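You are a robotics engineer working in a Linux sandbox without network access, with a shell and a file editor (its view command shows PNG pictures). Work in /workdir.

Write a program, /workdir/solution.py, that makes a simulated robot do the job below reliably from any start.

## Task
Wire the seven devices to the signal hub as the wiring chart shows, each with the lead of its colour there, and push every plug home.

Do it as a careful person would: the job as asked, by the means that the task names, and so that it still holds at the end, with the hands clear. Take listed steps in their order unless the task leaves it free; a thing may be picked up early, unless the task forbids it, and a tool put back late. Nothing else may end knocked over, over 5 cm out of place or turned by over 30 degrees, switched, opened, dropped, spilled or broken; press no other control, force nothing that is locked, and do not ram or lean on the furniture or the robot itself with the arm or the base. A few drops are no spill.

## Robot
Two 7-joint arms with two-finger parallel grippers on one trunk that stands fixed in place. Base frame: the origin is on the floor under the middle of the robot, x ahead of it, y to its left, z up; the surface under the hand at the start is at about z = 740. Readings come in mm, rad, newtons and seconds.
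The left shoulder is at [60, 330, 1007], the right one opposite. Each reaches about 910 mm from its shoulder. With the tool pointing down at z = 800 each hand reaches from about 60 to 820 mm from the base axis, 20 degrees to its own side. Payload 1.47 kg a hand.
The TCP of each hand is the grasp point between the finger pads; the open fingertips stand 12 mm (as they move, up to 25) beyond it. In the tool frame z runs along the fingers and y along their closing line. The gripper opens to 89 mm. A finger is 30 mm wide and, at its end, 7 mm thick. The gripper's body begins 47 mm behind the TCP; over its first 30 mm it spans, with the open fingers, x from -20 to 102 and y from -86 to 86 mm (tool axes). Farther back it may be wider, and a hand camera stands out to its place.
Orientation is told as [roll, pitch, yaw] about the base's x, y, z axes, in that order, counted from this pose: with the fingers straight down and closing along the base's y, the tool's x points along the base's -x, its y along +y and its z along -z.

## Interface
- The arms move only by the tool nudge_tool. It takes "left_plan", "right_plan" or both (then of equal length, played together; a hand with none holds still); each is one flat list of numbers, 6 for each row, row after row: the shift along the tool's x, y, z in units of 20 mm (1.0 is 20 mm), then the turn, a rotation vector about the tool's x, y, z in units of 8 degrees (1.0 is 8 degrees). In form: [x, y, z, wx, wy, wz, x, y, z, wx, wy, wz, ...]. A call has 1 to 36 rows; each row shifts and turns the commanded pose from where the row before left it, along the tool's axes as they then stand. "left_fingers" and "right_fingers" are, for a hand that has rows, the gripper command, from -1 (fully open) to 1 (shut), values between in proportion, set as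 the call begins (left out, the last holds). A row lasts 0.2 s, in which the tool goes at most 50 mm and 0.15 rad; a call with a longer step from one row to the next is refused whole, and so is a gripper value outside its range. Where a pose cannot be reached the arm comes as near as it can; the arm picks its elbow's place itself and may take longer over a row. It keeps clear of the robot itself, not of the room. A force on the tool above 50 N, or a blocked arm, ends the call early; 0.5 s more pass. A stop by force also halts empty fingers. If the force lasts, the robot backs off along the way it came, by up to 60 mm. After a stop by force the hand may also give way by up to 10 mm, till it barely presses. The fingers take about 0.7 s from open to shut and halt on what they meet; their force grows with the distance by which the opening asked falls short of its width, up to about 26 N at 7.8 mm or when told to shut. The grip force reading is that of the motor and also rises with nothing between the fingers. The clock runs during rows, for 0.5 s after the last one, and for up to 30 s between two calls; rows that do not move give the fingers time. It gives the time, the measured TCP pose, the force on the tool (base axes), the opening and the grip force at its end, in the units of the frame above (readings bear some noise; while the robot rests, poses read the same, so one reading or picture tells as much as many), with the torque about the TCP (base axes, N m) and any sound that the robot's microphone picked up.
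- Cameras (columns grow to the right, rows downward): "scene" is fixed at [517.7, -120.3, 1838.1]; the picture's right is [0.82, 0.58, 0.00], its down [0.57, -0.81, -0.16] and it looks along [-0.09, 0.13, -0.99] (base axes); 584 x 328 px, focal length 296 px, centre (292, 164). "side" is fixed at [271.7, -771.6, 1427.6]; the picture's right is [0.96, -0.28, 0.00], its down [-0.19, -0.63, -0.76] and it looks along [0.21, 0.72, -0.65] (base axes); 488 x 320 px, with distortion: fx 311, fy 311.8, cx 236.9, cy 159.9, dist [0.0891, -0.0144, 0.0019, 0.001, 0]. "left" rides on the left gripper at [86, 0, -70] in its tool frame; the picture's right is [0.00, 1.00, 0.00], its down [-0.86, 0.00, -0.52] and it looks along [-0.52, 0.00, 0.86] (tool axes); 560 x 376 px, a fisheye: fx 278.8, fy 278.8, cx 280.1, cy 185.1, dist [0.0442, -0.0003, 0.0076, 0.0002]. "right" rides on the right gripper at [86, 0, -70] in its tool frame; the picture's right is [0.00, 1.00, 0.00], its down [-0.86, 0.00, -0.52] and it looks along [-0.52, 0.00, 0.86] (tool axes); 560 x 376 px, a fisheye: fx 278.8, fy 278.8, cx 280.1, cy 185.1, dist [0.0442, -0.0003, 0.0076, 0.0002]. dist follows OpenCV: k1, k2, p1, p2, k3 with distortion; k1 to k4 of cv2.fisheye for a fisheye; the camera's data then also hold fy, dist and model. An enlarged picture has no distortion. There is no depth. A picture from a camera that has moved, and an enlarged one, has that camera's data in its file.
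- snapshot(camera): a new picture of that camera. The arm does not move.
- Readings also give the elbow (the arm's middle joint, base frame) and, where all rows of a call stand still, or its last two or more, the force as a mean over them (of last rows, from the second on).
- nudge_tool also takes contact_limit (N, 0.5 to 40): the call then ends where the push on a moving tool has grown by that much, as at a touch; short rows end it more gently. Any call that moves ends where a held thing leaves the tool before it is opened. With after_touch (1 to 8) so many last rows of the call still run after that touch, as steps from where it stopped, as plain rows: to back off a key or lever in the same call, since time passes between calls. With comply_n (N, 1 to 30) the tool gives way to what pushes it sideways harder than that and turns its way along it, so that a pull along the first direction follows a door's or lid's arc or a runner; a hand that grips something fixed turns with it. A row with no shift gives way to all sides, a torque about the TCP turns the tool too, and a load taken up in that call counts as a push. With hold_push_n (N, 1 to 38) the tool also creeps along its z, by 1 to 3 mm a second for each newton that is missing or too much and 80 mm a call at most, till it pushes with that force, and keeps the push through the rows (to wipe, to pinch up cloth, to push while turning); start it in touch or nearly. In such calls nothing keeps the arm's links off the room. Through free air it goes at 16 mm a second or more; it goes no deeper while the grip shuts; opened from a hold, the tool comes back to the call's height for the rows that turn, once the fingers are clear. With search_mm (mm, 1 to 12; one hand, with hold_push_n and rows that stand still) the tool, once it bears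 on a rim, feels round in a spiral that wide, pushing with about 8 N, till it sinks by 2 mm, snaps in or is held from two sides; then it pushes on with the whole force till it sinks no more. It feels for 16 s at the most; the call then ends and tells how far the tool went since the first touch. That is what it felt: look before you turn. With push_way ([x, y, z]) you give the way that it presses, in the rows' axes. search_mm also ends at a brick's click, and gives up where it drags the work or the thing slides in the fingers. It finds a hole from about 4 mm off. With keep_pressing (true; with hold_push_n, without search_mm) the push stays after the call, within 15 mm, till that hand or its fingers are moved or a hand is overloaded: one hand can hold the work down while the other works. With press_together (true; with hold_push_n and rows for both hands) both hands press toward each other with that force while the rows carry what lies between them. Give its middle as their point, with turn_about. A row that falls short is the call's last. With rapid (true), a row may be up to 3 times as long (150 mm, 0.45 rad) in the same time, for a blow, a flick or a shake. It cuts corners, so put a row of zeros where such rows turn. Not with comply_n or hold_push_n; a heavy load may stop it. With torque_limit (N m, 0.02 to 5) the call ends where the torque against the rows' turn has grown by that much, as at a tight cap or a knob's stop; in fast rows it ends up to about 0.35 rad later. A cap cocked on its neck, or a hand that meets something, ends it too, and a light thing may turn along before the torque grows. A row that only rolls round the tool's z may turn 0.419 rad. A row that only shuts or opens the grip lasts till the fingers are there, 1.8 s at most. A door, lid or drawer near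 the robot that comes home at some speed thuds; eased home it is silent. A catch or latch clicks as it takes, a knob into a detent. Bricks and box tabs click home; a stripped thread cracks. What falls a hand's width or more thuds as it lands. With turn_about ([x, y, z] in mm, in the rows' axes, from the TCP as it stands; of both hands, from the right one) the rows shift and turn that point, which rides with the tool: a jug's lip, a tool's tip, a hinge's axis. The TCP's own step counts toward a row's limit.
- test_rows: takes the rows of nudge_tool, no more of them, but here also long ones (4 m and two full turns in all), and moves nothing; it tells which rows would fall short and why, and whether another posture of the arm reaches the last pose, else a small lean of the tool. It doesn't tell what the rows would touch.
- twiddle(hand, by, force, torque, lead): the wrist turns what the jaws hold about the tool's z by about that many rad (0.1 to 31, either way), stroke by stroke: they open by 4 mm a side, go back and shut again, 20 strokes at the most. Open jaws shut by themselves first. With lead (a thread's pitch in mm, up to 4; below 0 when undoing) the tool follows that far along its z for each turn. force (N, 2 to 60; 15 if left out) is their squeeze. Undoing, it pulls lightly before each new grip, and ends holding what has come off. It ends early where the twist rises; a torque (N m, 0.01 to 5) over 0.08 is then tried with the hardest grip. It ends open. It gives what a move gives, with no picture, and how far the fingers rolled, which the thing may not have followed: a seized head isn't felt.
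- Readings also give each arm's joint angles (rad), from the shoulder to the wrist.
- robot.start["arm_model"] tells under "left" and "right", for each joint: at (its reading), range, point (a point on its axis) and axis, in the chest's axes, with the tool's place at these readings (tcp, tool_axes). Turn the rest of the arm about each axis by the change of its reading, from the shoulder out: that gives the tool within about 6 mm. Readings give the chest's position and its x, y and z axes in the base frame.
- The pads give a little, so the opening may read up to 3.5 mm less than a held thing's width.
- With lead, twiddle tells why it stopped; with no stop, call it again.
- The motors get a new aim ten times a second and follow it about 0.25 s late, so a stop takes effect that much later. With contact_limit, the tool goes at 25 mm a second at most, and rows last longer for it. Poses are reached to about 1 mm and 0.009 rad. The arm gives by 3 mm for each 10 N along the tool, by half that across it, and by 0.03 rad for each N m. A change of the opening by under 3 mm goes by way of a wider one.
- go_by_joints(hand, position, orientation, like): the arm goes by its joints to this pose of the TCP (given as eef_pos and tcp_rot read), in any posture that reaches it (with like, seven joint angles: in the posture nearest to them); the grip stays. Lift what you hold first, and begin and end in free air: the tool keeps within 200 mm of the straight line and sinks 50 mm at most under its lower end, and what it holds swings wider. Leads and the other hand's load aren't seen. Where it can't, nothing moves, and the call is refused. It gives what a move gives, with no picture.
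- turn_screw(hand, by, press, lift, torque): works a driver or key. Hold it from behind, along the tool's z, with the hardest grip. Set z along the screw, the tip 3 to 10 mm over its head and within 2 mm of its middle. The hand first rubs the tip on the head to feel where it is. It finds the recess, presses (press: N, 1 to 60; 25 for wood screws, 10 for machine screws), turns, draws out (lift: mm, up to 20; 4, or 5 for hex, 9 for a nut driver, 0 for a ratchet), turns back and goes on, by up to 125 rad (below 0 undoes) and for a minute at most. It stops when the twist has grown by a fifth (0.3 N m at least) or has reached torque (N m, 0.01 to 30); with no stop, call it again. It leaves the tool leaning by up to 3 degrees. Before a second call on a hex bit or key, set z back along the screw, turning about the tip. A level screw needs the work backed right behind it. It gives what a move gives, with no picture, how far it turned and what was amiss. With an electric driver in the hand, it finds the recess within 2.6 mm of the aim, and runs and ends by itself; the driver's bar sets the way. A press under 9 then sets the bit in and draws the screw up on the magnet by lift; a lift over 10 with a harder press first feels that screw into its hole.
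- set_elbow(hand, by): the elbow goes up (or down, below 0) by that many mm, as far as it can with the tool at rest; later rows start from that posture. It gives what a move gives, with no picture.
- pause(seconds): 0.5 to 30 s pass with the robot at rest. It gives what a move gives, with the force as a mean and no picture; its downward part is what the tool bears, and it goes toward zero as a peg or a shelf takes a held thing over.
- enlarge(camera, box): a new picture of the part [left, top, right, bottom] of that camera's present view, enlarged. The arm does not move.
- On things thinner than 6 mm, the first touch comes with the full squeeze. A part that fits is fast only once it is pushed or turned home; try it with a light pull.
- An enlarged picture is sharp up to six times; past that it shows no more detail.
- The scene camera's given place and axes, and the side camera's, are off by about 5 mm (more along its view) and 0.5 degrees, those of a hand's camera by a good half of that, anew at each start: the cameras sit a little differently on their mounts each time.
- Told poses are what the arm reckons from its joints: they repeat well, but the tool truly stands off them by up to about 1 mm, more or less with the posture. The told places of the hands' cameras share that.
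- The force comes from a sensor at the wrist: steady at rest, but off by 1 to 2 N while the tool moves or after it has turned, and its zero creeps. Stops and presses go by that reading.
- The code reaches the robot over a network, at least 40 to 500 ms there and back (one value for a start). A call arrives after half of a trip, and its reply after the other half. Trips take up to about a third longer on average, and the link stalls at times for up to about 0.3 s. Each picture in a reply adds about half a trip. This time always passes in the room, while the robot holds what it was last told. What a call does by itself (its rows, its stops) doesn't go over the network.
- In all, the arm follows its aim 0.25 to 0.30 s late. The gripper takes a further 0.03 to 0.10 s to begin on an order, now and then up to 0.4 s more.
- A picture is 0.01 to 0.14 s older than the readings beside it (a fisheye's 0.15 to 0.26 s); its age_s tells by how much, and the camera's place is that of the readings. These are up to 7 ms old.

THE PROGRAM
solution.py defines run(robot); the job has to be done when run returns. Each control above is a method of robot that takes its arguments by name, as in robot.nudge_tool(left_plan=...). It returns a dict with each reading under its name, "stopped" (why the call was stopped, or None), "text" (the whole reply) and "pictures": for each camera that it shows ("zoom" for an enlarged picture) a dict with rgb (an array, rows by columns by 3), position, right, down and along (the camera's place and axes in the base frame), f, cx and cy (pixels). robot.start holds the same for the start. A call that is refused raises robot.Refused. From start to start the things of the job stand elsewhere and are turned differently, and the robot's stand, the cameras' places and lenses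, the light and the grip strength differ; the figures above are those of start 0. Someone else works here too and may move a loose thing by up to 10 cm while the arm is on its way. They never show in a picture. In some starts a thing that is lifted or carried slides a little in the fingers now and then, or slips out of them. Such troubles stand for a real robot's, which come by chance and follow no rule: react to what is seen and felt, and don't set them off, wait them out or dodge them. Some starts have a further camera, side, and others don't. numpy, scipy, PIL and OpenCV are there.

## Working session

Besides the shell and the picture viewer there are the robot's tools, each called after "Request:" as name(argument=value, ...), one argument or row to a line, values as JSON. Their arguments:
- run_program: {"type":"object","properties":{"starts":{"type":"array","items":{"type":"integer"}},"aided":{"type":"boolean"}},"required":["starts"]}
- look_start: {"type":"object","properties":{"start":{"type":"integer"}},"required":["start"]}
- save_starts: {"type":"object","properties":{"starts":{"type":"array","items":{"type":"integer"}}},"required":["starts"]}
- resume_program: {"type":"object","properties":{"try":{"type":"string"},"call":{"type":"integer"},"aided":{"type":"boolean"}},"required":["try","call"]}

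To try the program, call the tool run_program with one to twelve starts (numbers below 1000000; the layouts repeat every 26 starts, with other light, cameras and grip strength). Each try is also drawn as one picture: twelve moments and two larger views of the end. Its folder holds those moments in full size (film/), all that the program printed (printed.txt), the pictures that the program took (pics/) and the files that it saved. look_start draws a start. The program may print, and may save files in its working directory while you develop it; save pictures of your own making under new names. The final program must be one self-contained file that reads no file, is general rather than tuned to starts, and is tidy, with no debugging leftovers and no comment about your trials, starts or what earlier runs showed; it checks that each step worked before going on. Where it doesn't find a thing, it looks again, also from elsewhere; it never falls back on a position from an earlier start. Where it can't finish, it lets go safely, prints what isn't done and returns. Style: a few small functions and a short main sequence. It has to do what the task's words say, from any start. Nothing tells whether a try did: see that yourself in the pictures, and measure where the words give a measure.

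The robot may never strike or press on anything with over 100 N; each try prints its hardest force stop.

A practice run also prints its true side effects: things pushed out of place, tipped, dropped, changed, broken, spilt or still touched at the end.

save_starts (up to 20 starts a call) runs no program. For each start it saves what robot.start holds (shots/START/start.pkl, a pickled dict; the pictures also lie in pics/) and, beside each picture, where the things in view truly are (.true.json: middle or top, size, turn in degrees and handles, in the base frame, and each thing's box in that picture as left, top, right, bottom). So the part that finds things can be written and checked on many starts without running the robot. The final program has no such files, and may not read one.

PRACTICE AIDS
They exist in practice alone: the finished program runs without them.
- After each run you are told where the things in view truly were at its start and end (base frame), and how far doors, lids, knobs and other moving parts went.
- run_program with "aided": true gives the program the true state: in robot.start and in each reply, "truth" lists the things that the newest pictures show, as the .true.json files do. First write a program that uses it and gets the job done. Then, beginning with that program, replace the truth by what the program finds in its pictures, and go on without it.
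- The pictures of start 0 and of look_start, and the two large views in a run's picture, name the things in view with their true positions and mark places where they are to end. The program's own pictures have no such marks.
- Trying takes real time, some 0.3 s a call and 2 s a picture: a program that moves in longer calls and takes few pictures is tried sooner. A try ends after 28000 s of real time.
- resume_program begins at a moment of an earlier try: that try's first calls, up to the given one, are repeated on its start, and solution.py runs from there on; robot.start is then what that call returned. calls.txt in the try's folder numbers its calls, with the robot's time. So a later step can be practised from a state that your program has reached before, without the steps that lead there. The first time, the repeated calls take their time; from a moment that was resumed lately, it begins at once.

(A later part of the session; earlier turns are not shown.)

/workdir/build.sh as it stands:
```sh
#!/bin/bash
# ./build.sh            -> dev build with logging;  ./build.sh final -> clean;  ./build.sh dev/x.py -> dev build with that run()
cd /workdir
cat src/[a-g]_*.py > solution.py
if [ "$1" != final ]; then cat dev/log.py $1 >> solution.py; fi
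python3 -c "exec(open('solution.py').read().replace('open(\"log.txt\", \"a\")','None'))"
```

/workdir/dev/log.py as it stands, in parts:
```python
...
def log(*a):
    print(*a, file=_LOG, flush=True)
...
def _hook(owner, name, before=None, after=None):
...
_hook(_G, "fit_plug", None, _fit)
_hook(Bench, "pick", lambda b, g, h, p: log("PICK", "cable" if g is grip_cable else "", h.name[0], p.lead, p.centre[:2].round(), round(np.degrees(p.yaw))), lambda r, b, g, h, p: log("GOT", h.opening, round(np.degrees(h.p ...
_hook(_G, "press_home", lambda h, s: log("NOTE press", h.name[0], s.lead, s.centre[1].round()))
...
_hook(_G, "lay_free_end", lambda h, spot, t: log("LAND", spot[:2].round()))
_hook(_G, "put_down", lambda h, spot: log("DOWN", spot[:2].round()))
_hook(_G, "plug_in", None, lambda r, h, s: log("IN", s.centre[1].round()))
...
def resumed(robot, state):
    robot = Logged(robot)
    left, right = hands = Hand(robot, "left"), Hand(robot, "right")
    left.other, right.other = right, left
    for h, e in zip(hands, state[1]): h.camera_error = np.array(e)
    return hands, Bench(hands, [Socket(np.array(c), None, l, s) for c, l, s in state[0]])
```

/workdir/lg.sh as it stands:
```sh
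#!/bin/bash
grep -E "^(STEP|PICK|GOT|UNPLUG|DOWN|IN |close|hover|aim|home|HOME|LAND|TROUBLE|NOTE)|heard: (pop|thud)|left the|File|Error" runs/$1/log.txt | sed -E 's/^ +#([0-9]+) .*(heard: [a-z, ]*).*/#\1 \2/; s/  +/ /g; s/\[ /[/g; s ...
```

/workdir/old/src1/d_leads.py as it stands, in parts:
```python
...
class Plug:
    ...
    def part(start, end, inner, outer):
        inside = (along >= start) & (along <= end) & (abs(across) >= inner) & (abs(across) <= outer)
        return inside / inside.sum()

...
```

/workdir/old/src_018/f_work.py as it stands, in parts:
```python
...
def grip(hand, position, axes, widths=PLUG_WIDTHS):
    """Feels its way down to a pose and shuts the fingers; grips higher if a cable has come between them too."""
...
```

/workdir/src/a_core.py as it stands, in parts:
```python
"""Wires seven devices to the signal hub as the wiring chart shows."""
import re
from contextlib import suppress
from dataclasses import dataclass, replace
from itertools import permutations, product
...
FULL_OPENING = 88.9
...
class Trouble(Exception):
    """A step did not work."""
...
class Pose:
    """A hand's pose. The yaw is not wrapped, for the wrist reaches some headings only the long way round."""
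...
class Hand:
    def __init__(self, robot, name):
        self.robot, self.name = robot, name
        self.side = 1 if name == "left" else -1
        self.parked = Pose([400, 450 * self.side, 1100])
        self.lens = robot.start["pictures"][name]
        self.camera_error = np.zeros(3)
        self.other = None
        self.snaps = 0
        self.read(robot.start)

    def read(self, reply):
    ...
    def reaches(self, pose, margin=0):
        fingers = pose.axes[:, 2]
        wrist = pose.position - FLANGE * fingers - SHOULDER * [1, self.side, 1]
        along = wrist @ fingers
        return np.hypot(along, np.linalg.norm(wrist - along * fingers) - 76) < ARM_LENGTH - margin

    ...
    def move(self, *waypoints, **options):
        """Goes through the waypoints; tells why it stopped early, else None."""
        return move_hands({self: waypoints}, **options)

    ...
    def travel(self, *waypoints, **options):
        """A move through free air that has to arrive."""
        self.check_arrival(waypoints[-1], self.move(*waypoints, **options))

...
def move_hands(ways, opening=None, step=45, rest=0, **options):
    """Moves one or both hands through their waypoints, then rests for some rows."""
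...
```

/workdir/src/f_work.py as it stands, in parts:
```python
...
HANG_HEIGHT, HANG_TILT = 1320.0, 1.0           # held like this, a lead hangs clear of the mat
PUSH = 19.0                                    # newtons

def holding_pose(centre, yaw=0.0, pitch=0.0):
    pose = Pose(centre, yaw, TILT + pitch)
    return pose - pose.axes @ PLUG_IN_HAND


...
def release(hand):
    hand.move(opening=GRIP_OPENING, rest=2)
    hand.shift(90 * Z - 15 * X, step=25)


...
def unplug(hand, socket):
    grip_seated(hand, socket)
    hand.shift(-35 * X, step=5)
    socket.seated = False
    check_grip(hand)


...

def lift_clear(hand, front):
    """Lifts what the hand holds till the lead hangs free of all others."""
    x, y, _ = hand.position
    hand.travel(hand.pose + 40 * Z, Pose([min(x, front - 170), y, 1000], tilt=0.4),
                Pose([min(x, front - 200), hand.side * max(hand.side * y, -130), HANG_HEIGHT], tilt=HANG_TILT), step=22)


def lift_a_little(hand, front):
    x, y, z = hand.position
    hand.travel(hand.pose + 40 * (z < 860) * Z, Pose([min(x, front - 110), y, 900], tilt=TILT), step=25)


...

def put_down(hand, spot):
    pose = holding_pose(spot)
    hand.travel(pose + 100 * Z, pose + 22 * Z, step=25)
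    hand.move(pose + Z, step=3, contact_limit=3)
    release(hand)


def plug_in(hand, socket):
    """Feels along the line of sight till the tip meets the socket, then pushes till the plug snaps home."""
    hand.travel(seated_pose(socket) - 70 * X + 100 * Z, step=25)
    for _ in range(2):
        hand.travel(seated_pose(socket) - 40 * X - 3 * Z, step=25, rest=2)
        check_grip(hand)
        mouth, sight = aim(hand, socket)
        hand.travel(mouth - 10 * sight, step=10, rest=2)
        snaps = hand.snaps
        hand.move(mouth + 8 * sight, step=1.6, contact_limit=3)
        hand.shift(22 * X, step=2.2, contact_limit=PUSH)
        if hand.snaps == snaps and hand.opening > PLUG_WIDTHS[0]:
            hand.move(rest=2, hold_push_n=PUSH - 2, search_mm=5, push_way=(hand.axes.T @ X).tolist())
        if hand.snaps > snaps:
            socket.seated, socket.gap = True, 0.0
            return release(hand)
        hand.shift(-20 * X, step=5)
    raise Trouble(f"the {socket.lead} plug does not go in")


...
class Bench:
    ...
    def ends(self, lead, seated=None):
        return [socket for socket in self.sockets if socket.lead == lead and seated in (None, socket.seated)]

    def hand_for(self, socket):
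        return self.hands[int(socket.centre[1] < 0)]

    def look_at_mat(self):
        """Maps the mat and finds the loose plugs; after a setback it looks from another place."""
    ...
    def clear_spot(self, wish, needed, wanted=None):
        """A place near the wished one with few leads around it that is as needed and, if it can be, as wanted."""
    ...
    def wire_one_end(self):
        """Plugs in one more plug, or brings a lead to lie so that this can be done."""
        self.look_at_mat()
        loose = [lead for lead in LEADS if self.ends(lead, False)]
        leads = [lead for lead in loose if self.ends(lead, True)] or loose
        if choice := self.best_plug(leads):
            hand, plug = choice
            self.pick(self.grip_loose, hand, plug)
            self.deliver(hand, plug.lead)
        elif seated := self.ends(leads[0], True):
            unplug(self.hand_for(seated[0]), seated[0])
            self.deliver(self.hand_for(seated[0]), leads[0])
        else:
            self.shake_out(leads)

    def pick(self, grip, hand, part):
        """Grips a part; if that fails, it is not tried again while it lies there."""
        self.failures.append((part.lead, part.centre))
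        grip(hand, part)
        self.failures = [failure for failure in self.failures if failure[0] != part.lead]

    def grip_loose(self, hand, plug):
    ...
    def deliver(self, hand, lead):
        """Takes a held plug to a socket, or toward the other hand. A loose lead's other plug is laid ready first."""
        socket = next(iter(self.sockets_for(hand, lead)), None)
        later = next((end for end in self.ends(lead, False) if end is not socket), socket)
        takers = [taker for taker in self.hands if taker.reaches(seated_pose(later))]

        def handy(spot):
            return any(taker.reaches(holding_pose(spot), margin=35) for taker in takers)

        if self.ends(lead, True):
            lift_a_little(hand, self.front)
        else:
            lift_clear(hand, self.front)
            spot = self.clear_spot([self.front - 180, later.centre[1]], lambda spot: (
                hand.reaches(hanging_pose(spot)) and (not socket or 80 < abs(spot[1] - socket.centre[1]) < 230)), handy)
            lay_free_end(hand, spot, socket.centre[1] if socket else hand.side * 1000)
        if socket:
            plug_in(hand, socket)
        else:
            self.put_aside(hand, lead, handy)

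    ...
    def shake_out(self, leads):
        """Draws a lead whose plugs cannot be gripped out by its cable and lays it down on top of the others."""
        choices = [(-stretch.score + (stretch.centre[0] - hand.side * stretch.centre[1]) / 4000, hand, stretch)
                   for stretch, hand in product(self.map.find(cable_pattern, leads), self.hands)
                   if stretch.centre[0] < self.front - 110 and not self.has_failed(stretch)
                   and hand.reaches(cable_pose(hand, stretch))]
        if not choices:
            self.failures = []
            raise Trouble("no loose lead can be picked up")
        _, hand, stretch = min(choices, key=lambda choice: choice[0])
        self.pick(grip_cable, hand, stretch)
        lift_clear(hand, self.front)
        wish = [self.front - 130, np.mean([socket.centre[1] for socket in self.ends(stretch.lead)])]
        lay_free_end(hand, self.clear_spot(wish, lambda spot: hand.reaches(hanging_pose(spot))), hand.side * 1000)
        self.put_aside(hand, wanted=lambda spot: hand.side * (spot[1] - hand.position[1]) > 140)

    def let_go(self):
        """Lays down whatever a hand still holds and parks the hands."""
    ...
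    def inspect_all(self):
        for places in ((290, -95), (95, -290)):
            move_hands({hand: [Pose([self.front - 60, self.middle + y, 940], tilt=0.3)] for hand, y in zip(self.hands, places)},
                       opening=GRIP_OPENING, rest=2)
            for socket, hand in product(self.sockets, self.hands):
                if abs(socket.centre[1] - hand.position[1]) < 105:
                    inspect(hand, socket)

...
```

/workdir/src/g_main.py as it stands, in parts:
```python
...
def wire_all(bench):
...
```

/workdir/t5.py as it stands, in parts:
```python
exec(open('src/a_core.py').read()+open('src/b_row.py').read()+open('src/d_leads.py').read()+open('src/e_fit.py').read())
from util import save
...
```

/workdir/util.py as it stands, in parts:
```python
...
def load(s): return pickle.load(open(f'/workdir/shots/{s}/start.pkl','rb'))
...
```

Request:
resume_program(
  try="019_start35",
  call=185,
)

```text
start 35: the program crashed; ended at 341 s after 3 calls; force stops 0; side effects: ww grey b is still touched; ww black lead is still touched; picture: runs/021_start35/film.png
truly, at the start (base frame, mm): white lead middle [339.0, 220.0, 743.0]; white plug middle [470.0, 270.0, 747.0], turned -81.0 degrees; white plug middle [478.0, 216.0, 748.0], turned -78.0 degrees; orange lead middle [428.0, 170.0, 743.0]; orange plug middle [567.0, 173.0, 747.0], turned -100.0 degrees; orange plug middle [558.0, 120.0, 747.0], turned -100.0 degrees; black lead middle [385.0, 62.0, 743.0]; black plug middle [524.0, 47.0, 747.0], turned -107.0 degrees; black plug middle [508.0, -4.0, 747.0], turned -107.0 degrees; yellow lead middle [417.0, -55.0, 743.0]; yellow plug middle [557.0, -59.0, 747.0], turned -98.0 degrees; yellow plug middle [543.0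, -113.0, 747.0], turned -106.0 degrees; grey lead middle [410.0, -142.0, 743.0]; grey plug middle [549.0, -156.0, 747.0], turned -102.0 degrees; grey plug middle [534.0, -208.0, 747.0], turned -111.0 degrees; blue lead middle [398.0, -381.0, 744.0]
truly, at the end (base frame, mm): white lead middle [339.0, 225.0, 743.0]; white plug middle [470.0, 271.0, 748.0], turned -84.0 degrees; white plug middle [479.0, 217.0, 748.0], turned -85.0 degrees; orange lead middle [504.0, 158.0, 762.0]; orange plug middle [614.0, 31.0, 774.0], turned -90.0 degrees; orange plug middle [614.0, 277.0, 775.0], turned 167.0 degrees; black lead middle [523.0, -137.0, 841.0]; black plug middle [613.0, -226.0, 778.0], turned 9.0 degrees; black plug middle [614.0, -7.0, 774.0], turned -90.0 degrees; yellow lead middle [492.0, 133.0, 774.0]; yellow plug middle [614.0, 69.0, 774.0], turned -90.0 degrees; yellow plug middle [614.0, 207.0, 775.0], turned 149.0 degrees; grey lead middle [412.0, -168.0, 775.0]; grey plug middle [549.0, -156.0, 747.0], turned -103.0 degrees; grey plug middle [517.0, -204.0, 877.0], turned -90.0 degrees; blue lead middle [497.0, -434.0, 746.0]
Traceback (most recent call last):
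  File "solution.py", line 1104, in run
    b.let_go()
    ~~~~~~~~^^
  File "solution.py", line 961, in let_go
    self.put_aside(hand)
    ~~~~~~~~~~~~~~^^^^^^
  File "solution.py", line 935, in put_aside
    put_down(hand, self.clear_spot(hand.position[:2], lambda spot: (
                   ~~~~~~~~~~~~~~~^^^^^^^^^^^^^^^^^^^^^^^^^^^^^^^^^^
  File "solution.py", line 830, in clear_spot
    cost = np.linalg.norm(spots[..., :2] - wish, axis=-1) / 2000 - self.map.at(blur(self.map.layers[MAT], 20), spots)
                                                                   ^^^^^^^^^^^
AttributeError: 'NoneType' object has no attribute 'at'
```

```bash
cd /workdir; sed -E 's/J\[[^]]*\]//' runs/021_start35/log.txt | cut -c1-250; grep -h -A12 "^UNPLUG" runs/019_start3*/log.txt | grep pop | sed -E 's/J\[[^]]*\]//' | cut -c1-200
```

```text
   #1 t338 r rows12 {'contact_limit': 3} at [505.1, -203.1, 869.8] [0.0, -0.244, -0.244] F[0.2, -0.4, -0.8] op14.8  stopped in row 6 (right hand): the force on the tool changed by as much as was asked; the commanded pose now lies on the row's line, a
   #2 t340 r rows3 {} at [505.0, -203.1, 869.7] [0.0, -0.244, -0.244] F[-0.3, -0.2, -0.7] op14.8   
   #3 t341 r rows3 {} at [506.1, -203.7, 898.5] [0.005, -0.164, 0.002] F[2.8, -0.5, -5.5] op14.8   
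   #47 t87 r rows7 {} at [619.9, -121.1, 795.3] [0.003, -0.171, -0.002] F[-0.1, -0.2, 0.1] op15.1   ['heard: pop']
   #346 t640 r rows7 {} at [571.6, -5.5, 795.7] [-0.004, -0.169, -0.001] F[0.3, -0.2, -0.1] op17.5   ['heard: pop']
```

```bash
cd /workdir && mkdir -p old/src_019 && cp src/*.py old/src_019/ && grep -oh "heard: [a-z, ]*" runs/01[5-9]*/log.txt | sort | uniq -c && python3 - <<'E'
import re
def sub(f,a,b,n=1):
    s=open(f).read(); assert s.count(a)>=1,(f,a); open(f,'w').write(s.replace(a,b))
f='src/a_core.py'
sub(f,"import re\nfrom contextlib","import re\nfrom collections import Counter\nfrom contextlib")
sub(f,"        self.snaps = 0\n","        self.heard = Counter()\n")
sub(f,'''        self.snaps += bool(re.search(r"heard:.*\\bsnap", reply["text"]))''','''        self.heard.update(re.findall(r"\\w+", " ".join(re.findall(r"heard:(.*)", reply["text"]))))''')
f='src/f_work.py'
sub(f,'''PUSH = 19.0                                    # newtons''','''PUSH, TUG = 19.0, 4.0                          # newtons''')
sub(f,'''def lift_clear(hand, front):
    """Lifts what the hand holds till the lead hangs free of all others."""
    x, y, _ = hand.position
    hand.travel(hand.pose + 40 * Z, Pose([min(x, front - 170), y, 1000], tilt=0.4),
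                Pose([min(x, front - 200), hand.side * max(hand.side * y, -130), HANG_HEIGHT], tilt=HANG_TILT), step=22)
''','''def put_down(hand, pose):
    hand.travel(pose + min(100, hand.position[2] - pose.position[2]) * Z, pose + 22 * Z, step=25)
    hand.move(pose + Z, step=3, contact_limit=3)
    release(hand)


def lift_clear(hand, front, tug):
    """Lifts what the hand holds till the lead hangs free of all others; lays it back if it tugs at one of them."""
    start, (x, y, _) = hand.pose, hand.position
    if hand.move(start + 40 * Z, Pose([min(x, front - 170), y, 1070], tilt=0.5), step=22, contact_limit=tug):
        put_down(hand, start)
        raise Trouble("the lead is caught on another")
    hand.travel(Pose([min(x, front - 200), hand.side * max(hand.side * y, -130), HANG_HEIGHT], tilt=HANG_TILT), step=22)
''')
sub(f,'''def put_down(hand, spot):
    pose = holding_pose(spot)
    hand.travel(pose + 100 * Z, pose + 22 * Z, step=25)
    hand.move(pose + Z, step=3, contact_limit=3)
    release(hand)


''','')
sub(f,'''        snaps = hand.snaps
''','''        hand.heard["snap"] = 0
''')
sub(f,'if hand.snaps == snaps and','if not hand.heard["snap"] and')
sub(f,'if hand.snaps > snaps:','if hand.heard["snap"]:')
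sub(f,'''        """Plugs in one more plug, or brings a lead to lie so that this can be done."""
        self.look_at_mat()
''','''        """Plugs in one more plug, or brings a lead to lie so that this can be done."""
        if sum(hand.heard.pop("pop", 0) for hand in self.hands):
            self.inspect_all()
        self.look_at_mat()
''')
sub(f,'''            unplug(self.hand_for(seated[0]), seated[0])
            self.deliver(self.hand_for(seated[0]), leads[0])
''','''            hand = self.hand_for(seated[0])
            unplug(hand, seated[0])
            self.lift(hand, leads[0])
            self.deliver(hand, leads[0])
''')
sub(f,'''        """Grips a part; if that fails, it is not tried again while it lies there."""
        self.failures.append((part.lead, part.centre))
        grip(hand, part)
        self.failures = [failure for failure in self.failures if failure[0] != part.lead]
''','''        """Grips and lifts a part; if that fails, it is not tried again while it lies there."""
        self.failures.append((part.lead, part.centre))
        grip(hand, part)
        self.lift(hand, part.lead)

    def lift(self, hand, lead):
        if self.ends(lead, True):
            lift_a_little(hand, self.front)
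        else:
            lift_clear(hand, self.front, TUG + min(self.setbacks / 2, PUSH))
        self.failures = [failure for failure in self.failures if failure[0] != lead]
''')
sub(f,'''        if self.ends(lead, True):
            lift_a_little(hand, self.front)
        else:
            lift_clear(hand, self.front)
            spot =''','''        if not self.ends(lead, True):
            spot =''')
sub(f,'''        put_down(hand, self.clear_spot(hand.position[:2], lambda spot: (
            hand.reaches(holding_pose(spot)) and 30 < abs(spot[1] - hand.position[1]) < 200
            and all(abs(spot[1] - y) < 280 for y in tethers)), wanted))
''','''        spot = self.clear_spot(hand.position[:2], lambda spot: (
            hand.reaches(holding_pose(spot)) and 30 < abs(spot[1] - hand.position[1]) < 200
            and all(abs(spot[1] - y) < 280 for y in tethers)), wanted)
        put_down(hand, holding_pose(spot))
''')
sub(f,'''        self.pick(grip_cable, hand, stretch)
        lift_clear(hand, self.front)
''','''        self.pick(grip_cable, hand, stretch)
''')
f='dev/log.py'
sub(f,'''lambda h, spot: log("DOWN", spot[:2].round())''','''lambda h, p: log("DOWN", p.position[:2].round(), "from z", round(h.position[2]))''')
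sub(f,''', lambda r, b, g, h, p: log("GOT", h.opening, round(np.degrees(h.pose.yaw)) if abs(h.pose.yaw) > 1.5 else ""))''',''')
_hook(Bench, "lift", lambda b, h, l: log("GOT", h.opening, round(np.degrees(h.pose.yaw)) if abs(h.pose.yaw) > 1.5 else ""))''')
E
sed -n '/^def put_down/,/^def lay_free_end/p' src/f_work.py
```

```text
     19 heard: pop
      2 heard: pop, pop
    161 heard: snap
      3 heard: thud
def put_down(hand, pose):
    hand.travel(pose + min(100, hand.position[2] - pose.position[2]) * Z, pose + 22 * Z, step=25)
    hand.move(pose + Z, step=3, contact_limit=3)
    release(hand)


def lift_clear(hand, front, tug):
    """Lifts what the hand holds till the lead hangs free of all others; lays it back if it tugs at one of them."""
    start, (x, y, _) = hand.pose, hand.position
    if hand.move(start + 40 * Z, Pose([min(x, front - 170), y, 1070], tilt=0.5), step=22, contact_limit=tug):
        put_down(hand, start)
        raise Trouble("the lead is caught on another")
    hand.travel(Pose([min(x, front - 200), hand.side * max(hand.side * y, -130), HANG_HEIGHT], tilt=HANG_TILT), step=22)


def lift_a_little(hand, front):
    x, y, z = hand.position
    hand.travel(hand.pose + 40 * (z < 860) * Z, Pose([min(x, front - 110), y, 900], tilt=TILT), step=25)


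def lay_free_end(hand, spot, toward):
```

```bash
cd /workdir && sed -i 's/raise Trouble("the lead is caught on another")/raise Trouble("the lead is caught or has slipped")/' src/f_work.py && python3 - <<'E'
import pickle
st=pickle.load(open('runs/019_start35/state175.pkl','rb'))
open('dev/tug.py','w').write(f'''
STATE={st!r}
def run(robot):
    hands, b = resumed(robot, STATE)
    b.failures.append(("grey", np.array([531,-204,747.5])))
    try: b.lift(hands[1], "grey")
    except Trouble: b.setbacks+=1; b.let_go()
    wire_all(b)
    move_hands({{hand: [hand.parked] for hand in hands}}, opening=FULL_OPENING)
''')
E
./build.sh dev/tug.py
```

```text
(no output)
```

Request:
resume_program(
  try="019_start35",
  call=185,
)

```text
start 35: the program ran to its end; ended at 719 s after 193 calls; force stops 0; side effects: none; picture: runs/022_start35/film.png
truly, at the start (base frame, mm): white lead middle [339.0, 220.0, 743.0]; white plug middle [470.0, 270.0, 747.0], turned -81.0 degrees; white plug middle [478.0, 216.0, 748.0], turned -78.0 degrees; orange lead middle [428.0, 170.0, 743.0]; orange plug middle [567.0, 173.0, 747.0], turned -100.0 degrees; orange plug middle [558.0, 120.0, 747.0], turned -100.0 degrees; black lead middle [385.0, 62.0, 743.0]; black plug middle [524.0, 47.0, 747.0], turned -107.0 degrees; black plug middle [508.0, -4.0, 747.0], turned -107.0 degrees; yellow lead middle [417.0, -55.0, 743.0]; yellow plug middle [557.0, -59.0, 747.0], turned -98.0 degrees; yellow plug middle [543.0, -113.0, 747.0], turned -106.0 degrees; grey lead middle [410.0, -142.0, 743.0]; grey plug middle [549.0, -156.0, 747.0], turned -102.0 degrees; grey plug middle [534.0, -208.0, 747.0], turned -111.0 degrees; blue lead middle [398.0, -381.0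, 744.0]
truly, at the end (base frame, mm): white lead middle [487.0, -255.0, 759.0]; white plug middle [614.0, -159.0, 774.0], turned -90.0 degrees; white plug middle [614.0, -367.0, 774.0], turned -90.0 degrees; orange lead middle [504.0, 158.0, 760.0]; orange plug middle [614.0, 31.0, 774.0], turned -90.0 degrees; orange plug middle [614.0, 277.0, 775.0], turned 167.0 degrees; black lead middle [495.0, -127.0, 764.0]; black plug middle [613.0, -227.0, 774.0], turned 116.0 degrees; black plug middle [614.0, -7.0, 774.0], turned -90.0 degrees; yellow lead middle [494.0, 133.0, 766.0]; yellow plug middle [614.0, 69.0, 774.0], turned -90.0 degrees; yellow plug middle [614.0, 207.0, 775.0], turned 148.0 degrees; grey lead middle [506.0, -280.0, 759.0]; grey plug middle [614.0, -121.0, 774.0], turned -90.0 degrees; grey plug middle [614.0, -437.0, 774.0], turned -90.0 degrees; blue lead middle [484.0, 44.0, 758.0]
```

```bash
cd /workdir; ./lg.sh 022_start35; sed -E 's/J\[[^]]*\]//' runs/022_start35/log.txt | head -14 | cut -c1-200; ./build.sh
```

```text
GOT 14.8 |DOWN [524 -203] from z 880|TROUBLE the lead is caught or has slipped
 0#9|PICK r blue [524 -296] 82|hover [522 -296] 84 1 0.58 0.0|GOT 15.6 -276|LAND [427 50]|aim [1.6 1.2 -5.2] [0.4 -2.6] 0.55|IN -47.0
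 1#33|PICK l blue [404 66] 15|hover [402 68] 18 1 0.68 0.0|GOT 15.2 |aim [2 -0.5 -2.2] [-0.5 0.6] 0.62|IN 135.0
 2#52|PICK r grey [548 -159] -15|hover [544 -154] -13 1 0.66 0.3|GOT 14.8 |LAND [457 -350]|aim [2.7 0.7 -1.7] [0.2 0.3] 0.57|IN -120.0
 3#74|PICK r grey [458 -338] -38|hover [456 -339] -40 1 0.63 0.2|GOT 14.8 |aim [3.5 0.9 -1.2] [-0.1 0] 0.59|IN -436.0
 4#93|PICK r white [467 268] 7|hover [465 271] 6 1 0.68 0.8|GOT 14.8 |LAND [442 -370]|aim [1 0.7 -1.5] [0 0.4] 0.57|IN -158.0
 5#116|UNPLUG r white -158.0|#127 heard: pop|GOT 14.8 |LAND [427 -380]|aim [0.1 0.6 -1.2] [0.2 0.6] 0.6|IN -158.0
 6#139|HOME white -366.0 0.12 inf|PICK r white [453 -393] -53|hover [452 -392] -51 0 0.62 0.9|GOT 15.2 |aim [2.7 0.5 -1.8] [-0.3 -0.2] 0.49|IN -366.0
 7#175|
GOT 14.8 
   #1 t339 r rows15 {'contact_limit': 4.0} at [508.1, -203.0, 879.9] [-0.001, -0.26, -0.258] F[-0.3, -0.5, -1.1] op14.8  stopped in row 6 (right hand): the force on the tool changed by as much as was 
DOWN [ 524. -203.] from z 880
   #2 t341 r rows5 {} at [524.1, -203.1, 791.1] [0.004, -0.18, -0.361] F[-0.5, -0.4, -0.2] op14.8   
   #3 t343 r rows7 {'contact_limit': 3} at [524.2, -202.6, 770.7] [0.009, -0.171, -0.363] F[-0.2, 0.2, 0.1] op14.8   
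   #4 t344 r rows2 {'right_fingers': 0.42} at [524.4, -202.8, 771.1] [0.0, -0.167, -0.361] F[-0.2, 0.3, 0.2] op25.8   
   #5 t346 r rows4 {} at [509.0, -203.2, 861.2] [0.005, -0.169, -0.361] F[0.2, 0.0, 0.1] op25.8   
TROUBLE the lead is caught or has slipped
   #6 t347 l rows1 {} at [400.2, 449.6, 1100.2] [0.0, -0.002, 0.002] F[-0.5, 0.2, 0.3] op25.8   
   #7 t348 l rows0 {'hand': 'left', 'position': [400.0, 450.0, 1100.0], 'orientation': [0, 0, 0], 'like': [1.004, -0.791, -0.855, 2.005, -0.572, 1.698, -2.899]} at [400.2, 449.6, 1100.2] [0.002, -0.00
   #8 t350 r rows9 {} at [399.0, -449.0, 1100.3] [-0.002, -0.003, -0.002] F[0.1, 0.2, 0.1] op25.8   
   #9 t351 r rows0 {'hand': 'right', 'position': [400.0, -450.0, 1100.0], 'orientation': [0, 0, 0], 'like': [-0.93, 0.955, 1.3, 2.213, -1.375, 1.007, -1.59]} at [399.8, -449.7, 1100.4] [-0.003, 0.001,
STEP 0 call 9
   #10 t353 l rows7 {'left_fingers': 0.42, 'right_fingers': 0.42} at [430.4, 185.1, 1069.9] [-0.004, 0.003, 0.0] F[-0.6, 0.2, 0.5] op25.8   
```

```bash
cd /workdir; grep -E "^(fine|HOME)" runs/022_start35/log.txt | tail -14 | tr '\n' '|'; ./build.sh; tail -3 solution.py | cut -c1-80
```

```text
fine yellow 206.0 0.6 -0.4|fine blue 135.0 0.61 -0.1|fine red -82.0 0.62 0.3|fine grey -120.0 0.6 -0.3|fine white -158.0 0.58 -0.3|fine black -226.0 0.63 -1.1|fine yellow 68.0 0.6 -0.6|fine orange 30.0 0.6 -1.1|fine black -8.0 0.56 -0.1|fine blue -47.0 0.57 0.2|fine red -82.0 0.62 0.4|fine red -296.0 0.67 -1.4|fine white -366.0 0.56 -0.3|fine grey -436.0 0.61 -1.2|    left.other, right.other = right, left
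    for h, e in zip(hands, state[1]): h.camera_error = np.array(e)
    return hands, Bench(hands, [Socket(np.array(c), None, l, s) for c, l, s in s
```

Request:
run_program(
  starts=[36,37,38,39,40,41],
)

```text
start 36: the program ran to its end; ended at 1053 s after 561 calls; force stops 0; side effects: none; picture: runs/023_start36/film.png
truly, at the start (base frame, mm): white lead middle [434.0, 385.0, 743.0]; white plug middle [569.0, 350.0, 747.0], turned -115.0 degrees; white plug middle [546.0, 302.0, 747.0], turned -115.0 degrees; orange lead middle [483.0, 259.0, 743.0]; orange plug middle [621.0, 281.0, 747.0], turned -92.0 degrees; orange plug middle [619.0, 227.0, 747.0], turned -92.0 degrees; black lead middle [422.0, 95.0, 744.0]; black plug middle [557.0, 143.0, 747.0], turned -81.0 degrees; black plug middle [558.0, 89.0, 747.0], turned -83.0 degrees; yellow lead middle [468.0, 34.0, 744.0]; yellow plug middle [606.0, 33.0, 747.0], turned -102.0 degrees; yellow plug middle [602.0, 0.0, 747.0], turned -94.0 degrees; grey lead middle [444.0, -48.0, 743.0]; grey plug middle [574.0, -49.0, 747.0], turned -109.0 degrees; grey plug middle [580.0, -107.0, 747.0], turned -100.0 degrees; blue lead middle [442.0, -138.0, 743.0]
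truly, at the end (base frame, mm): white lead middle [537.0, -160.0, 754.0]; white plug middle [664.0, -59.0, 774.0], turned -90.0 degrees; white plug middle [664.0, -267.0, 774.0], turned -90.0 degrees; orange lead middle [550.0, 258.0, 762.0]; orange plug middle [664.0, 131.0, 774.0], turned -90.0 degrees; orange plug middle [664.0, 377.0, 774.0], turned -135.0 degrees; black lead middle [553.0, 2.0, 766.0]; black plug middle [664.0, 93.0, 775.0], turned -90.0 degrees; black plug middle [664.0, -127.0, 774.0], turned 90.0 degrees; yellow lead middle [531.0, 238.0, 756.0]; yellow plug middle [664.0, 307.0, 774.0], turned -90.0 degrees; yellow plug middle [664.0, 169.0, 774.0], turned -90.0 degrees; grey lead middle [596.0, -193.0, 775.0]; grey plug middle [664.0, -21.0, 774.0], turned 89.0 degrees; grey plug middle [664.0, -337.0, 775.0], turned -90.0 degrees; blue lead middle [542.0, 149.0, 765.0]
Trying again: the grey lead is not where it was seen
Trying again: the grey lead is not where it was seen
Trying again: the black lead is not where it was seen
Trying again: the fingers find no room
Trying again: the black lead is not where it was seen
All seven leads are wired.

start 37: the program ran to its end; ended at 1031 s after 475 calls; force stops 0; side effects: none; picture: runs/023_start37/film.png
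truly, at the start (base frame, mm): white lead middle [473.0, 351.0, 744.0]; white plug middle [577.0, 445.0, 747.0], turned -59.0 degrees; white plug middle [605.0, 398.0, 748.0], turned -59.0 degrees; orange lead middle [531.0, 328.0, 743.0]; orange plug middle [671.0, 334.0, 747.0], turned -98.0 degrees; orange plug middle [663.0, 281.0, 747.0], turned -98.0 degrees; black lead middle [510.0, 199.0, 743.0]; black plug middle [650.0, 203.0, 747.0], turned -100.0 degrees; black plug middle [641.0, 150.0, 747.0], turned -100.0 degrees; yellow lead middle [539.0, 101.0, 743.0]; yellow plug middle [679.0, 96.0, 747.0], turned -103.0 degrees; yellow plug middle [666.0, 43.0, 747.0], turned -103.0 degrees; grey lead middle [453.0, -29.0, 743.0]; grey plug middle [588.0, 6.0, 747.0], turned -87.0 degrees; grey plug middle [591.0, -48.0, 747.0], turned -87.0 degrees; blue lead middle [473.0, -215.0, 743.0]
truly, at the end (base frame, mm): white lead middle [589.0, -97.0, 755.0]; white plug middle [714.0, -9.0, 774.0], turned -90.0 degrees; white plug middle [714.0, -217.0, 774.0], turned -90.0 degrees; orange lead middle [604.0, 310.0, 763.0]; orange plug middle [714.0, 181.0, 774.0], turned -90.0 degrees; orange plug middle [714.0, 427.0, 774.0], turned -150.0 degrees; black lead middle [601.0, 25.0, 764.0]; black plug middle [714.0, -77.0, 774.0], turned -7.0 degrees; black plug middle [714.0, 143.0, 774.0], turned -90.0 degrees; yellow lead middle [581.0, 288.0, 755.0]; yellow plug middle [714.0, 357.0, 774.0], turned -90.0 degrees; yellow plug middle [714.0, 219.0, 774.0], turned -90.0 degrees; grey lead middle [604.0, -129.0, 757.0]; grey plug middle [714.0, 29.0, 774.0], turned -88.0 degrees; grey plug middle [713.0, -286.0, 775.0], turned -93.0 degrees; blue lead middle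 [588.0, 199.0, 766.0]
Trying again: the left hand has no proper hold
Trying again: the right hand did not arrive (out of reach)
Trying again: the lead is caught or has slipped
Trying again: the blue plug cannot be gripped as it lies
All seven leads are wired.

start 38: the program ran to its end; ended at 811 s after 419 calls; force stops 0; side effects: none; picture: runs/023_start38/film.png
truly, at the start (base frame, mm): white lead middle [454.0, 223.0, 743.0]; white plug middle [594.0, 210.0, 747.0], turned -105.0 degrees; white plug middle [578.0, 158.0, 747.0], turned -108.0 degrees; orange lead middle [440.0, 142.0, 743.0]; orange plug middle [572.0, 101.0, 747.0], turned -117.0 degrees; orange plug middle [547.0, 52.0, 747.0], turned -121.0 degrees; black lead middle [447.0, -46.0, 743.0]; black plug middle [582.0, -8.0, 747.0], turned -85.0 degrees; black plug middle [586.0, -62.0, 747.0], turned -85.0 degrees; yellow lead middle [464.0, -168.0, 743.0]; yellow plug middle [598.0, -127.0, 747.0], turned -84.0 degrees; yellow plug middle [603.0, -181.0, 747.0], turned -84.0 degrees; grey lead middle [451.0, -246.0, 743.0]; grey plug middle [591.0, -236.0, 747.0], turned -97.0 degrees; grey plug middle [584.0, -290.0, 747.0], turned -97.0 degrees; blue lead middle [445.0, -332.0, 743.0]
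truly, at the end (base frame, mm): white lead middle [555.0, -315.0, 759.0]; white plug middle [664.0, -417.0, 774.0], turned 92.0 degrees; white plug middle [664.0, -209.0, 774.0], turned -90.0 degrees; orange lead middle [543.0, 102.0, 754.0]; orange plug middle [664.0, 227.0, 774.0], turned -90.0 degrees; orange plug middle [664.0, -19.0, 774.0], turned -90.0 degrees; black lead middle [549.0, -174.0, 766.0]; black plug middle [664.0, -57.0, 775.0], turned -90.0 degrees; black plug middle [664.0, -277.0, 774.0], turned 131.0 degrees; yellow lead middle [531.0, 82.0, 755.0]; yellow plug middle [664.0, 157.0, 775.0], turned -90.0 degrees; yellow plug middle [664.0, 19.0, 774.0], turned -90.0 degrees; grey lead middle [583.0, -340.0, 762.0]; grey plug middle [664.0, -171.0, 774.0], turned 130.0 degrees; grey plug middle [664.0, -487.0, 774.0], turned -90.0 degrees; blue lead middle [541.0, -1.0, 767.0]
Trying again: the grey lead is not where it was seen
Trying again: the grey lead is not where it was seen
Trying again: the black plug cannot be gripped as it lies
Trying again: the right hand has no proper hold
All seven leads are wired.

start 39: the program ran to its end; ended at 732 s after 350 calls; force stops 0; side effects: none; picture: runs/023_start39/film.png
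truly, at the start (base frame, mm): white lead middle [467.0, 271.0, 743.0]; white plug middle [572.0, 365.0, 747.0], turned -67.0 degrees; white plug middle [597.0, 318.0, 748.0], turned -64.0 degrees; orange lead middle [479.0, 282.0, 745.0]; orange plug middle [616.0, 271.0, 747.0], turned -105.0 degrees; orange plug middle [605.0, 218.0, 747.0], turned -106.0 degrees; black lead middle [437.0, 143.0, 743.0]; black plug middle [575.0, 164.0, 747.0], turned -93.0 degrees; black plug middle [573.0, 110.0, 747.0], turned -93.0 degrees; yellow lead middle [455.0, 37.0, 743.0]; yellow plug middle [594.0, 42.0, 747.0], turned -99.0 degrees; yellow plug middle [586.0, -11.0, 747.0], turned -99.0 degrees; grey lead middle [493.0, -125.0, 743.0]; grey plug middle [628.0, -85.0, 747.0], turned -85.0 degrees; grey plug middle [632.0, -139.0, 747.0], turned -85.0 degrees; blue lead middle [386.0, -218.0, 743.0]
truly, at the end (base frame, mm): white lead middle [549.0, -165.0, 764.0]; white plug middle [664.0, -59.0, 774.0], turned 90.0 degrees; white plug middle [664.0, -267.0, 774.0], turned -104.0 degrees; orange lead middle [548.0, 266.0, 756.0]; orange plug middle [664.0, 131.0, 774.0], turned -90.0 degrees; orange plug middle [664.0, 377.0, 774.0], turned 89.0 degrees; black lead middle [538.0, -17.0, 755.0]; black plug middle [664.0, 93.0, 774.0], turned -90.0 degrees; black plug middle [664.0, -127.0, 774.0], turned -90.0 degrees; yellow lead middle [534.0, 248.0, 764.0]; yellow plug middle [664.0, 169.0, 775.0], turned -90.0 degrees; yellow plug middle [664.0, 307.0, 775.0], turned 90.0 degrees; grey lead middle [584.0, -191.0, 775.0]; grey plug middle [664.0, -337.0, 774.0], turned 89.0 degrees; grey plug middle [664.0, -21.0, 774.0], turned -90.0 degrees; blue lead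 middle [534.0, 139.0, 757.0]
Trying again: the grey lead is not where it was seen
All seven leads are wired.

start 40: the program ran to its end; ended at 634 s after 320 calls; force stops 0; side effects: none; picture: runs/023_start40/film.png
truly, at the start (base frame, mm): white lead middle [362.0, 178.0, 743.0]; white plug middle [499.0, 206.0, 747.0], turned -89.0 degrees; white plug middle [499.0, 152.0, 747.0], turned -89.0 degrees; orange lead middle [337.0, 87.0, 743.0]; orange plug middle [476.0, 96.0, 747.0], turned -98.0 degrees; orange plug middle [469.0, 43.0, 747.0], turned -97.0 degrees; black lead middle [430.0, 54.0, 743.0]; black plug middle [570.0, 57.0, 747.0], turned -100.0 degrees; black plug middle [561.0, 4.0, 747.0], turned -100.0 degrees; yellow lead middle [407.0, -69.0, 743.0]; yellow plug middle [546.0, -62.0, 747.0], turned -98.0 degrees; yellow plug middle [539.0, -115.0, 747.0], turned -98.0 degrees; grey lead middle [420.0, -213.0, 743.0]; grey plug middle [549.0, -160.0, 747.0], turned -79.0 degrees; grey plug middle [559.0, -213.0, 747.0], turned -79.0 degrees; blue lead middle [419.0, -330.0, 743.0]
truly, at the end (base frame, mm): white lead middle [487.0, -263.0, 755.0]; white plug middle [614.0, -159.0, 774.0], turned -90.0 degrees; white plug middle [614.0, -367.0, 774.0], turned -90.0 degrees; orange lead middle [501.0, 160.0, 763.0]; orange plug middle [614.0, 31.0, 774.0], turned -90.0 degrees; orange plug middle [614.0, 277.0, 774.0], turned 159.0 degrees; black lead middle [488.0, -111.0, 756.0]; black plug middle [614.0, -7.0, 774.0], turned -90.0 degrees; black plug middle [614.0, -227.0, 774.0], turned -93.0 degrees; yellow lead middle [487.0, 152.0, 768.0]; yellow plug middle [614.0, 69.0, 774.0], turned -90.0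 degrees; yellow plug middle [614.0, 207.0, 775.0], turned 93.0 degrees; grey lead middle [513.0, -280.0, 757.0]; grey plug middle [614.0, -437.0, 774.0], turned 74.0 degrees; grey plug middle [614.0, -121.0, 774.0], turned -90.0 degrees; blue lead middle [493.0, 46.0, 766.0]
All seven leads are wired.

start 41: the program ran to its end; ended at 1034 s after 501 calls; force stops 0; side effects: none; picture: runs/023_start41/film.png
truly, at the start (base frame, mm): white lead middle [295.0, 238.0, 743.0]; white plug middle [434.0, 226.0, 747.0], turned -106.0 degrees; white plug middle [419.0, 174.0, 747.0], turned -106.0 degrees; orange lead middle [316.0, 147.0, 743.0]; orange plug middle [453.0, 120.0, 747.0], turned -112.0 degrees; orange plug middle [433.0, 70.0, 747.0], turned -112.0 degrees; black lead middle [332.0, -27.0, 743.0]; black plug middle [472.0, -13.0, 747.0], turned -96.0 degrees; black plug middle [466.0, -67.0, 747.0], turned -96.0 degrees; yellow lead middle [385.0, -108.0, 743.0]; yellow plug middle [524.0, -113.0, 747.0], turned -103.0 degrees; yellow plug middle [512.0, -166.0, 747.0], turned -103.0 degrees; grey lead middle [360.0, -262.0, 743.0]; grey plug middle [497.0, -239.0, 747.0], turned -92.0 degrees; grey plug middle [496.0, -293.0, 747.0], turned -92.0 degrees; blue lead middle [334.0, -426.0, 743.0]
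truly, at the end (base frame, mm): white lead middle [437.0, -316.0, 756.0]; white plug middle [564.0, -209.0, 774.0], turned -90.0 degrees; white plug middle [564.0, -417.0, 774.0], turned -90.0 degrees; orange lead middle [452.0, 108.0, 763.0]; orange plug middle [564.0, -19.0, 774.0], turned -90.0 degrees; orange plug middle [564.0, 227.0, 774.0], turned 172.0 degrees; black lead middle [447.0, -171.0, 766.0]; black plug middle [564.0, -277.0, 774.0], turned 106.0 degrees; black plug middle [564.0, -57.0, 774.0], turned -90.0 degrees; yellow lead middle [462.0, 61.0, 770.0]; yellow plug middle [564.0, 20.0, 774.0], turned -91.0 degrees; yellow plug middle [564.0, 157.0, 774.0], turned 111.0 degrees; grey lead middle [465.0, -337.0, 759.0]; grey plug middle [563.0, -487.0, 775.0], turned 53.0 degrees; grey plug middle [564.0, -172.0, 774.0], turned -88.0 degrees; blue lead middle [456.0, 10.0, 761.0]
Trying again: the right hand did not arrive (out of reach)
Trying again: the lead is caught or has slipped
Trying again: the lead is caught or has slipped
Trying again: the right hand did not arrive (out of reach)
Trying again: the right hand did not arrive (out of reach)
Trying again: the right hand did not arrive (out of reach)
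Trying again: the red plug does not go in
All seven leads are wired.
```

```bash
cd /workdir; for s in 36 37; do echo "== $s"; ./lg.sh 023_start$s | sed -E 's/\|aim [^|]*//g'; done
```

```text
== 36
STEP 0#15|PICK l white [568 353] -22|hover [566 353] -26 1 0.66 0.7|GOT 14.8 |LAND [462 -140]|IN -59.0
 1#38|PICK r white [498 -138] -15|hover [495 -136] -12 1 0.66 0.9|GOT 15.2 |IN -267.0
 2#57|PICK l orange [621 282] 0|hover [617 281] -2 1 0.69 0.0|GOT 15.2 |LAND [507 360]|IN 132.0
 3#79|PICK l orange [577 333] 30|hover [573 331] 29 1 0.69 0.0|GOT 15.2 |IN 377.0
 4#98|PICK l yellow [601 -1] 0|hover [598 0] -4 1 0.68 0.0|GOT 15.2 |LAND [462 350]|IN 170.0
 5#120|PICK l yellow [435 350] 53|hover [433 351] 55 1 0.64 0.2|GOT 14.8 |IN 307.0
 6#139|PICK r blue [583 -159] -22|hover [582 -157] -19 1 0.66 0.0|GOT 15.2 |LAND [462 140]|IN 56.0
 7#161|PICK l blue [504 156] 60|hover [504 155] 57 0 0.62 0.5|GOT 15.2 |IN 237.0
 8#180|PICK r red [582 -325] 0|hover [579 -324] 3 1 0.7 0.0|GOT 15.2 |LAND [537 -180]|IN 17.0
 9#202|PICK r red [508 -204] -53|hover [506 -200] -49 0 0.67 0.9|GOT 14.8 |IN -197.0
 10#221|PICK r grey [580 -106] -7|TROUBLE the grey lead is not where it was seen
 11#232|PICK r grey [580 -52] -22|TROUBLE the grey lead is not where it was seen
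 12#243|PICK l black [555 141] 15|hover [555 142] 18 1 0.64 0.3|GOT 15.2 |LAND [462 -130]|IN 94.0
 13#265|PICK r black [523 -58] -128|TROUBLE the black lead is not where it was seen
 14#276|UNPLUG l black 94.0|#287 heard: pop|GOT 15.2 |LAND [462 -50]|IN 94.0
 15#299|HOME grey -21.0 0.2 inf|HOME black -128.0 0.16 inf|HOME grey -337.0 0.2 inf|PICK r black [478 -100] 82|hover [475 -98] 77 -9 0.56 1.5|hover [476 -98] 78 -8 0.39 1.2|TROUBLE the fingers find no room
 16#334|UNPLUG l black 94.0|#345 heard: pop|GOT 15.2 |LAND [507 10]|IN 94.0
 17#357|HOME grey -21.0 0.22 inf|HOME black -128.0 0.16 inf|HOME grey -337.0 0.2 inf|UNPLUG l black 94.0|#385 heard: pop|GOT 15.2 |LAND [507 10]|IN 94.0
 18#397|HOME red 17.0 0.59 0.6|HOME grey -21.0 0.22 inf|HOME black -128.0 0.16 inf|HOME grey -337.0 0.19 inf|PICK r black [540 -24] 68|TROUBLE the black lead is not where it was seen
 19#425|UNPLUG l black 94.0|#436 heard: pop|GOT 15.2 |LAND [462 -130]|IN 94.0
 20#448|HOME grey -21.0 0.18 inf|HOME black -128.0 0.16 inf|HOME grey -337.0 0.2 inf|PICK r black [465 -90] -7|hover [462 -92] 3 -17 0.61 1.0|GOT 15.6 |IN -128.0
 21#484|PICK cable r grey [388 -69] -7|GOT 2.1 |LAND [507 -290]|DOWN [457 -460] from z 999
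 22#502|PICK r grey [502 -333] 112|hover [498 -330] 118 1 0.59 0.8|GOT 17.7 -242|LAND [462 -250]|IN -21.0
 23#524|PICK r grey [472 -255] -68|hover [470 -257] -71 0 0.58 0.8|GOT 15.2 |IN -337.0
 24#543|
== 37
STEP 0#15|PICK l orange [670 334] -7|hover [666 334] -8 1 0.71 0.0|GOT 14.7 |LAND [511 410]|IN 181.0
 1#37|PICK l orange [589 376] 30|hover [586 377] 30 1 0.73 1.3|TROUBLE the left hand has no proper hold
 2#53|UNPLUG l orange 181.0|#64 heard: pop|GOT 15.0 |LAND [601 290]|IN 181.0
 3#76|HOME orange 427.0 0.19 inf|HOME yellow 357.0 0.18 1.1|HOME blue 287.0 0.21 inf|HOME red 68.0 0.2 inf|HOME grey 30.0 0.18 inf|HOME white -8.0 0.17 inf|HOME black -76.0 0.16 inf|HOME yellow 219.0 0.19 inf|HOME black 143.0 0.17 0.4|HOME blue 105.0 0.17 inf|HOME red 68.0 0.18 inf|HOME red -146.0 0.18 inf|HOME white -216.0 0.12 inf|HOME grey -286.0 0.18 inf|PICK l orange [625 340] 45|hover [623 338] 44 1 0.69 0.0|GOT 15.0 |IN 427.0
 4#112|PICK l yellow [664 45] -15|hover [661 44] -13 1 0.71 0.0|GOT 14.7 |LAND [601 320]|IN 219.0
 5#134|PICK l yellow [560 298] -38|hover [559 297] -39 -1 0.73 0.5|GOT 15.0 |IN 357.0
 6#153|PICK r grey [586 -48] 7|hover [587 -48] 3 1 0.67 0.4|GOT 14.7 |LAND [511 -110]|IN -286.0
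 7#175|PICK l grey [542 -108] 45|hover [540 -107] 48 1 0.64 0.7|GOT 15.0 |IN 30.0
 8#194|PICK l black [637 148] -7|hover [635 150] -10 1 0.69 0.0|GOT 14.7 |LAND [511 -50]|IN 143.0
 9#216|PICK r black [589 -33] 0|TROUBLE the right hand did not arrive (out of reach)
 10#226|UNPLUG l black 143.0|#237 heard: pop|GOT 15.0 |LAND [511 -80]|IN 143.0
 11#249|HOME blue 287.0 0.21 inf|HOME red 68.0 0.19 inf|HOME white -8.0 0.17 inf|HOME black -76.0 0.16 inf|HOME blue 105.0 0.18 inf|HOME red 68.0 0.19 inf|HOME red -146.0 0.18 inf|HOME white -216.0 0.11 inf|PICK r black [496 -26] -82|hover [495 -23] -85 0 0.67 0.0|GOT 14.7 |IN -76.0
 12#285|PICK r red [556 -254] 22|hover [555 -253] 22 0 0.71 0.0|GOT 15.0 |LAND [541 80]|IN -146.0
 13#307|PICK l red [559 94] 53|hover [558 93] 52 1 0.67 0.0|GOT 15.0 |IN 68.0
 14#326|PICK l blue [593 -152] 15|hover [592 -151] 17 1 0.69 0.0|GOT 14.7 |DOWN [587 -153] from z 902|TROUBLE the lead is caught or has slipped
 15#345|PICK r blue [610 -198] 7|hover [608 -199] 5 0 0.59 2.6|TROUBLE the blue plug cannot be gripped as it lies
 16#356|PICK l white [575 444] 30|hover [573 442] 30 1 0.64 0.9|GOT 14.7 |LAND [511 -100]|IN -8.0
 17#379|PICK r white [485 -68] -53|hover [483 -63] -53 0 0.58 0.8|GOT 15.0 |IN -216.0
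 18#398|PICK cable r blue [413 -206] 0|GOT 2.4 |LAND [511 110]|DOWN [506 -60] from z 1001
 19#416|PICK l blue [508 73] 142|hover [507 75] 135 -8 0.64 0.0|GOT 15.0 135|LAND [511 190]|IN 105.0
 20#438|PICK l blue [470 190] 53|hover [470 191] 52 1 0.63 0.0|GOT 14.7 |IN 287.0
 21#457|
```

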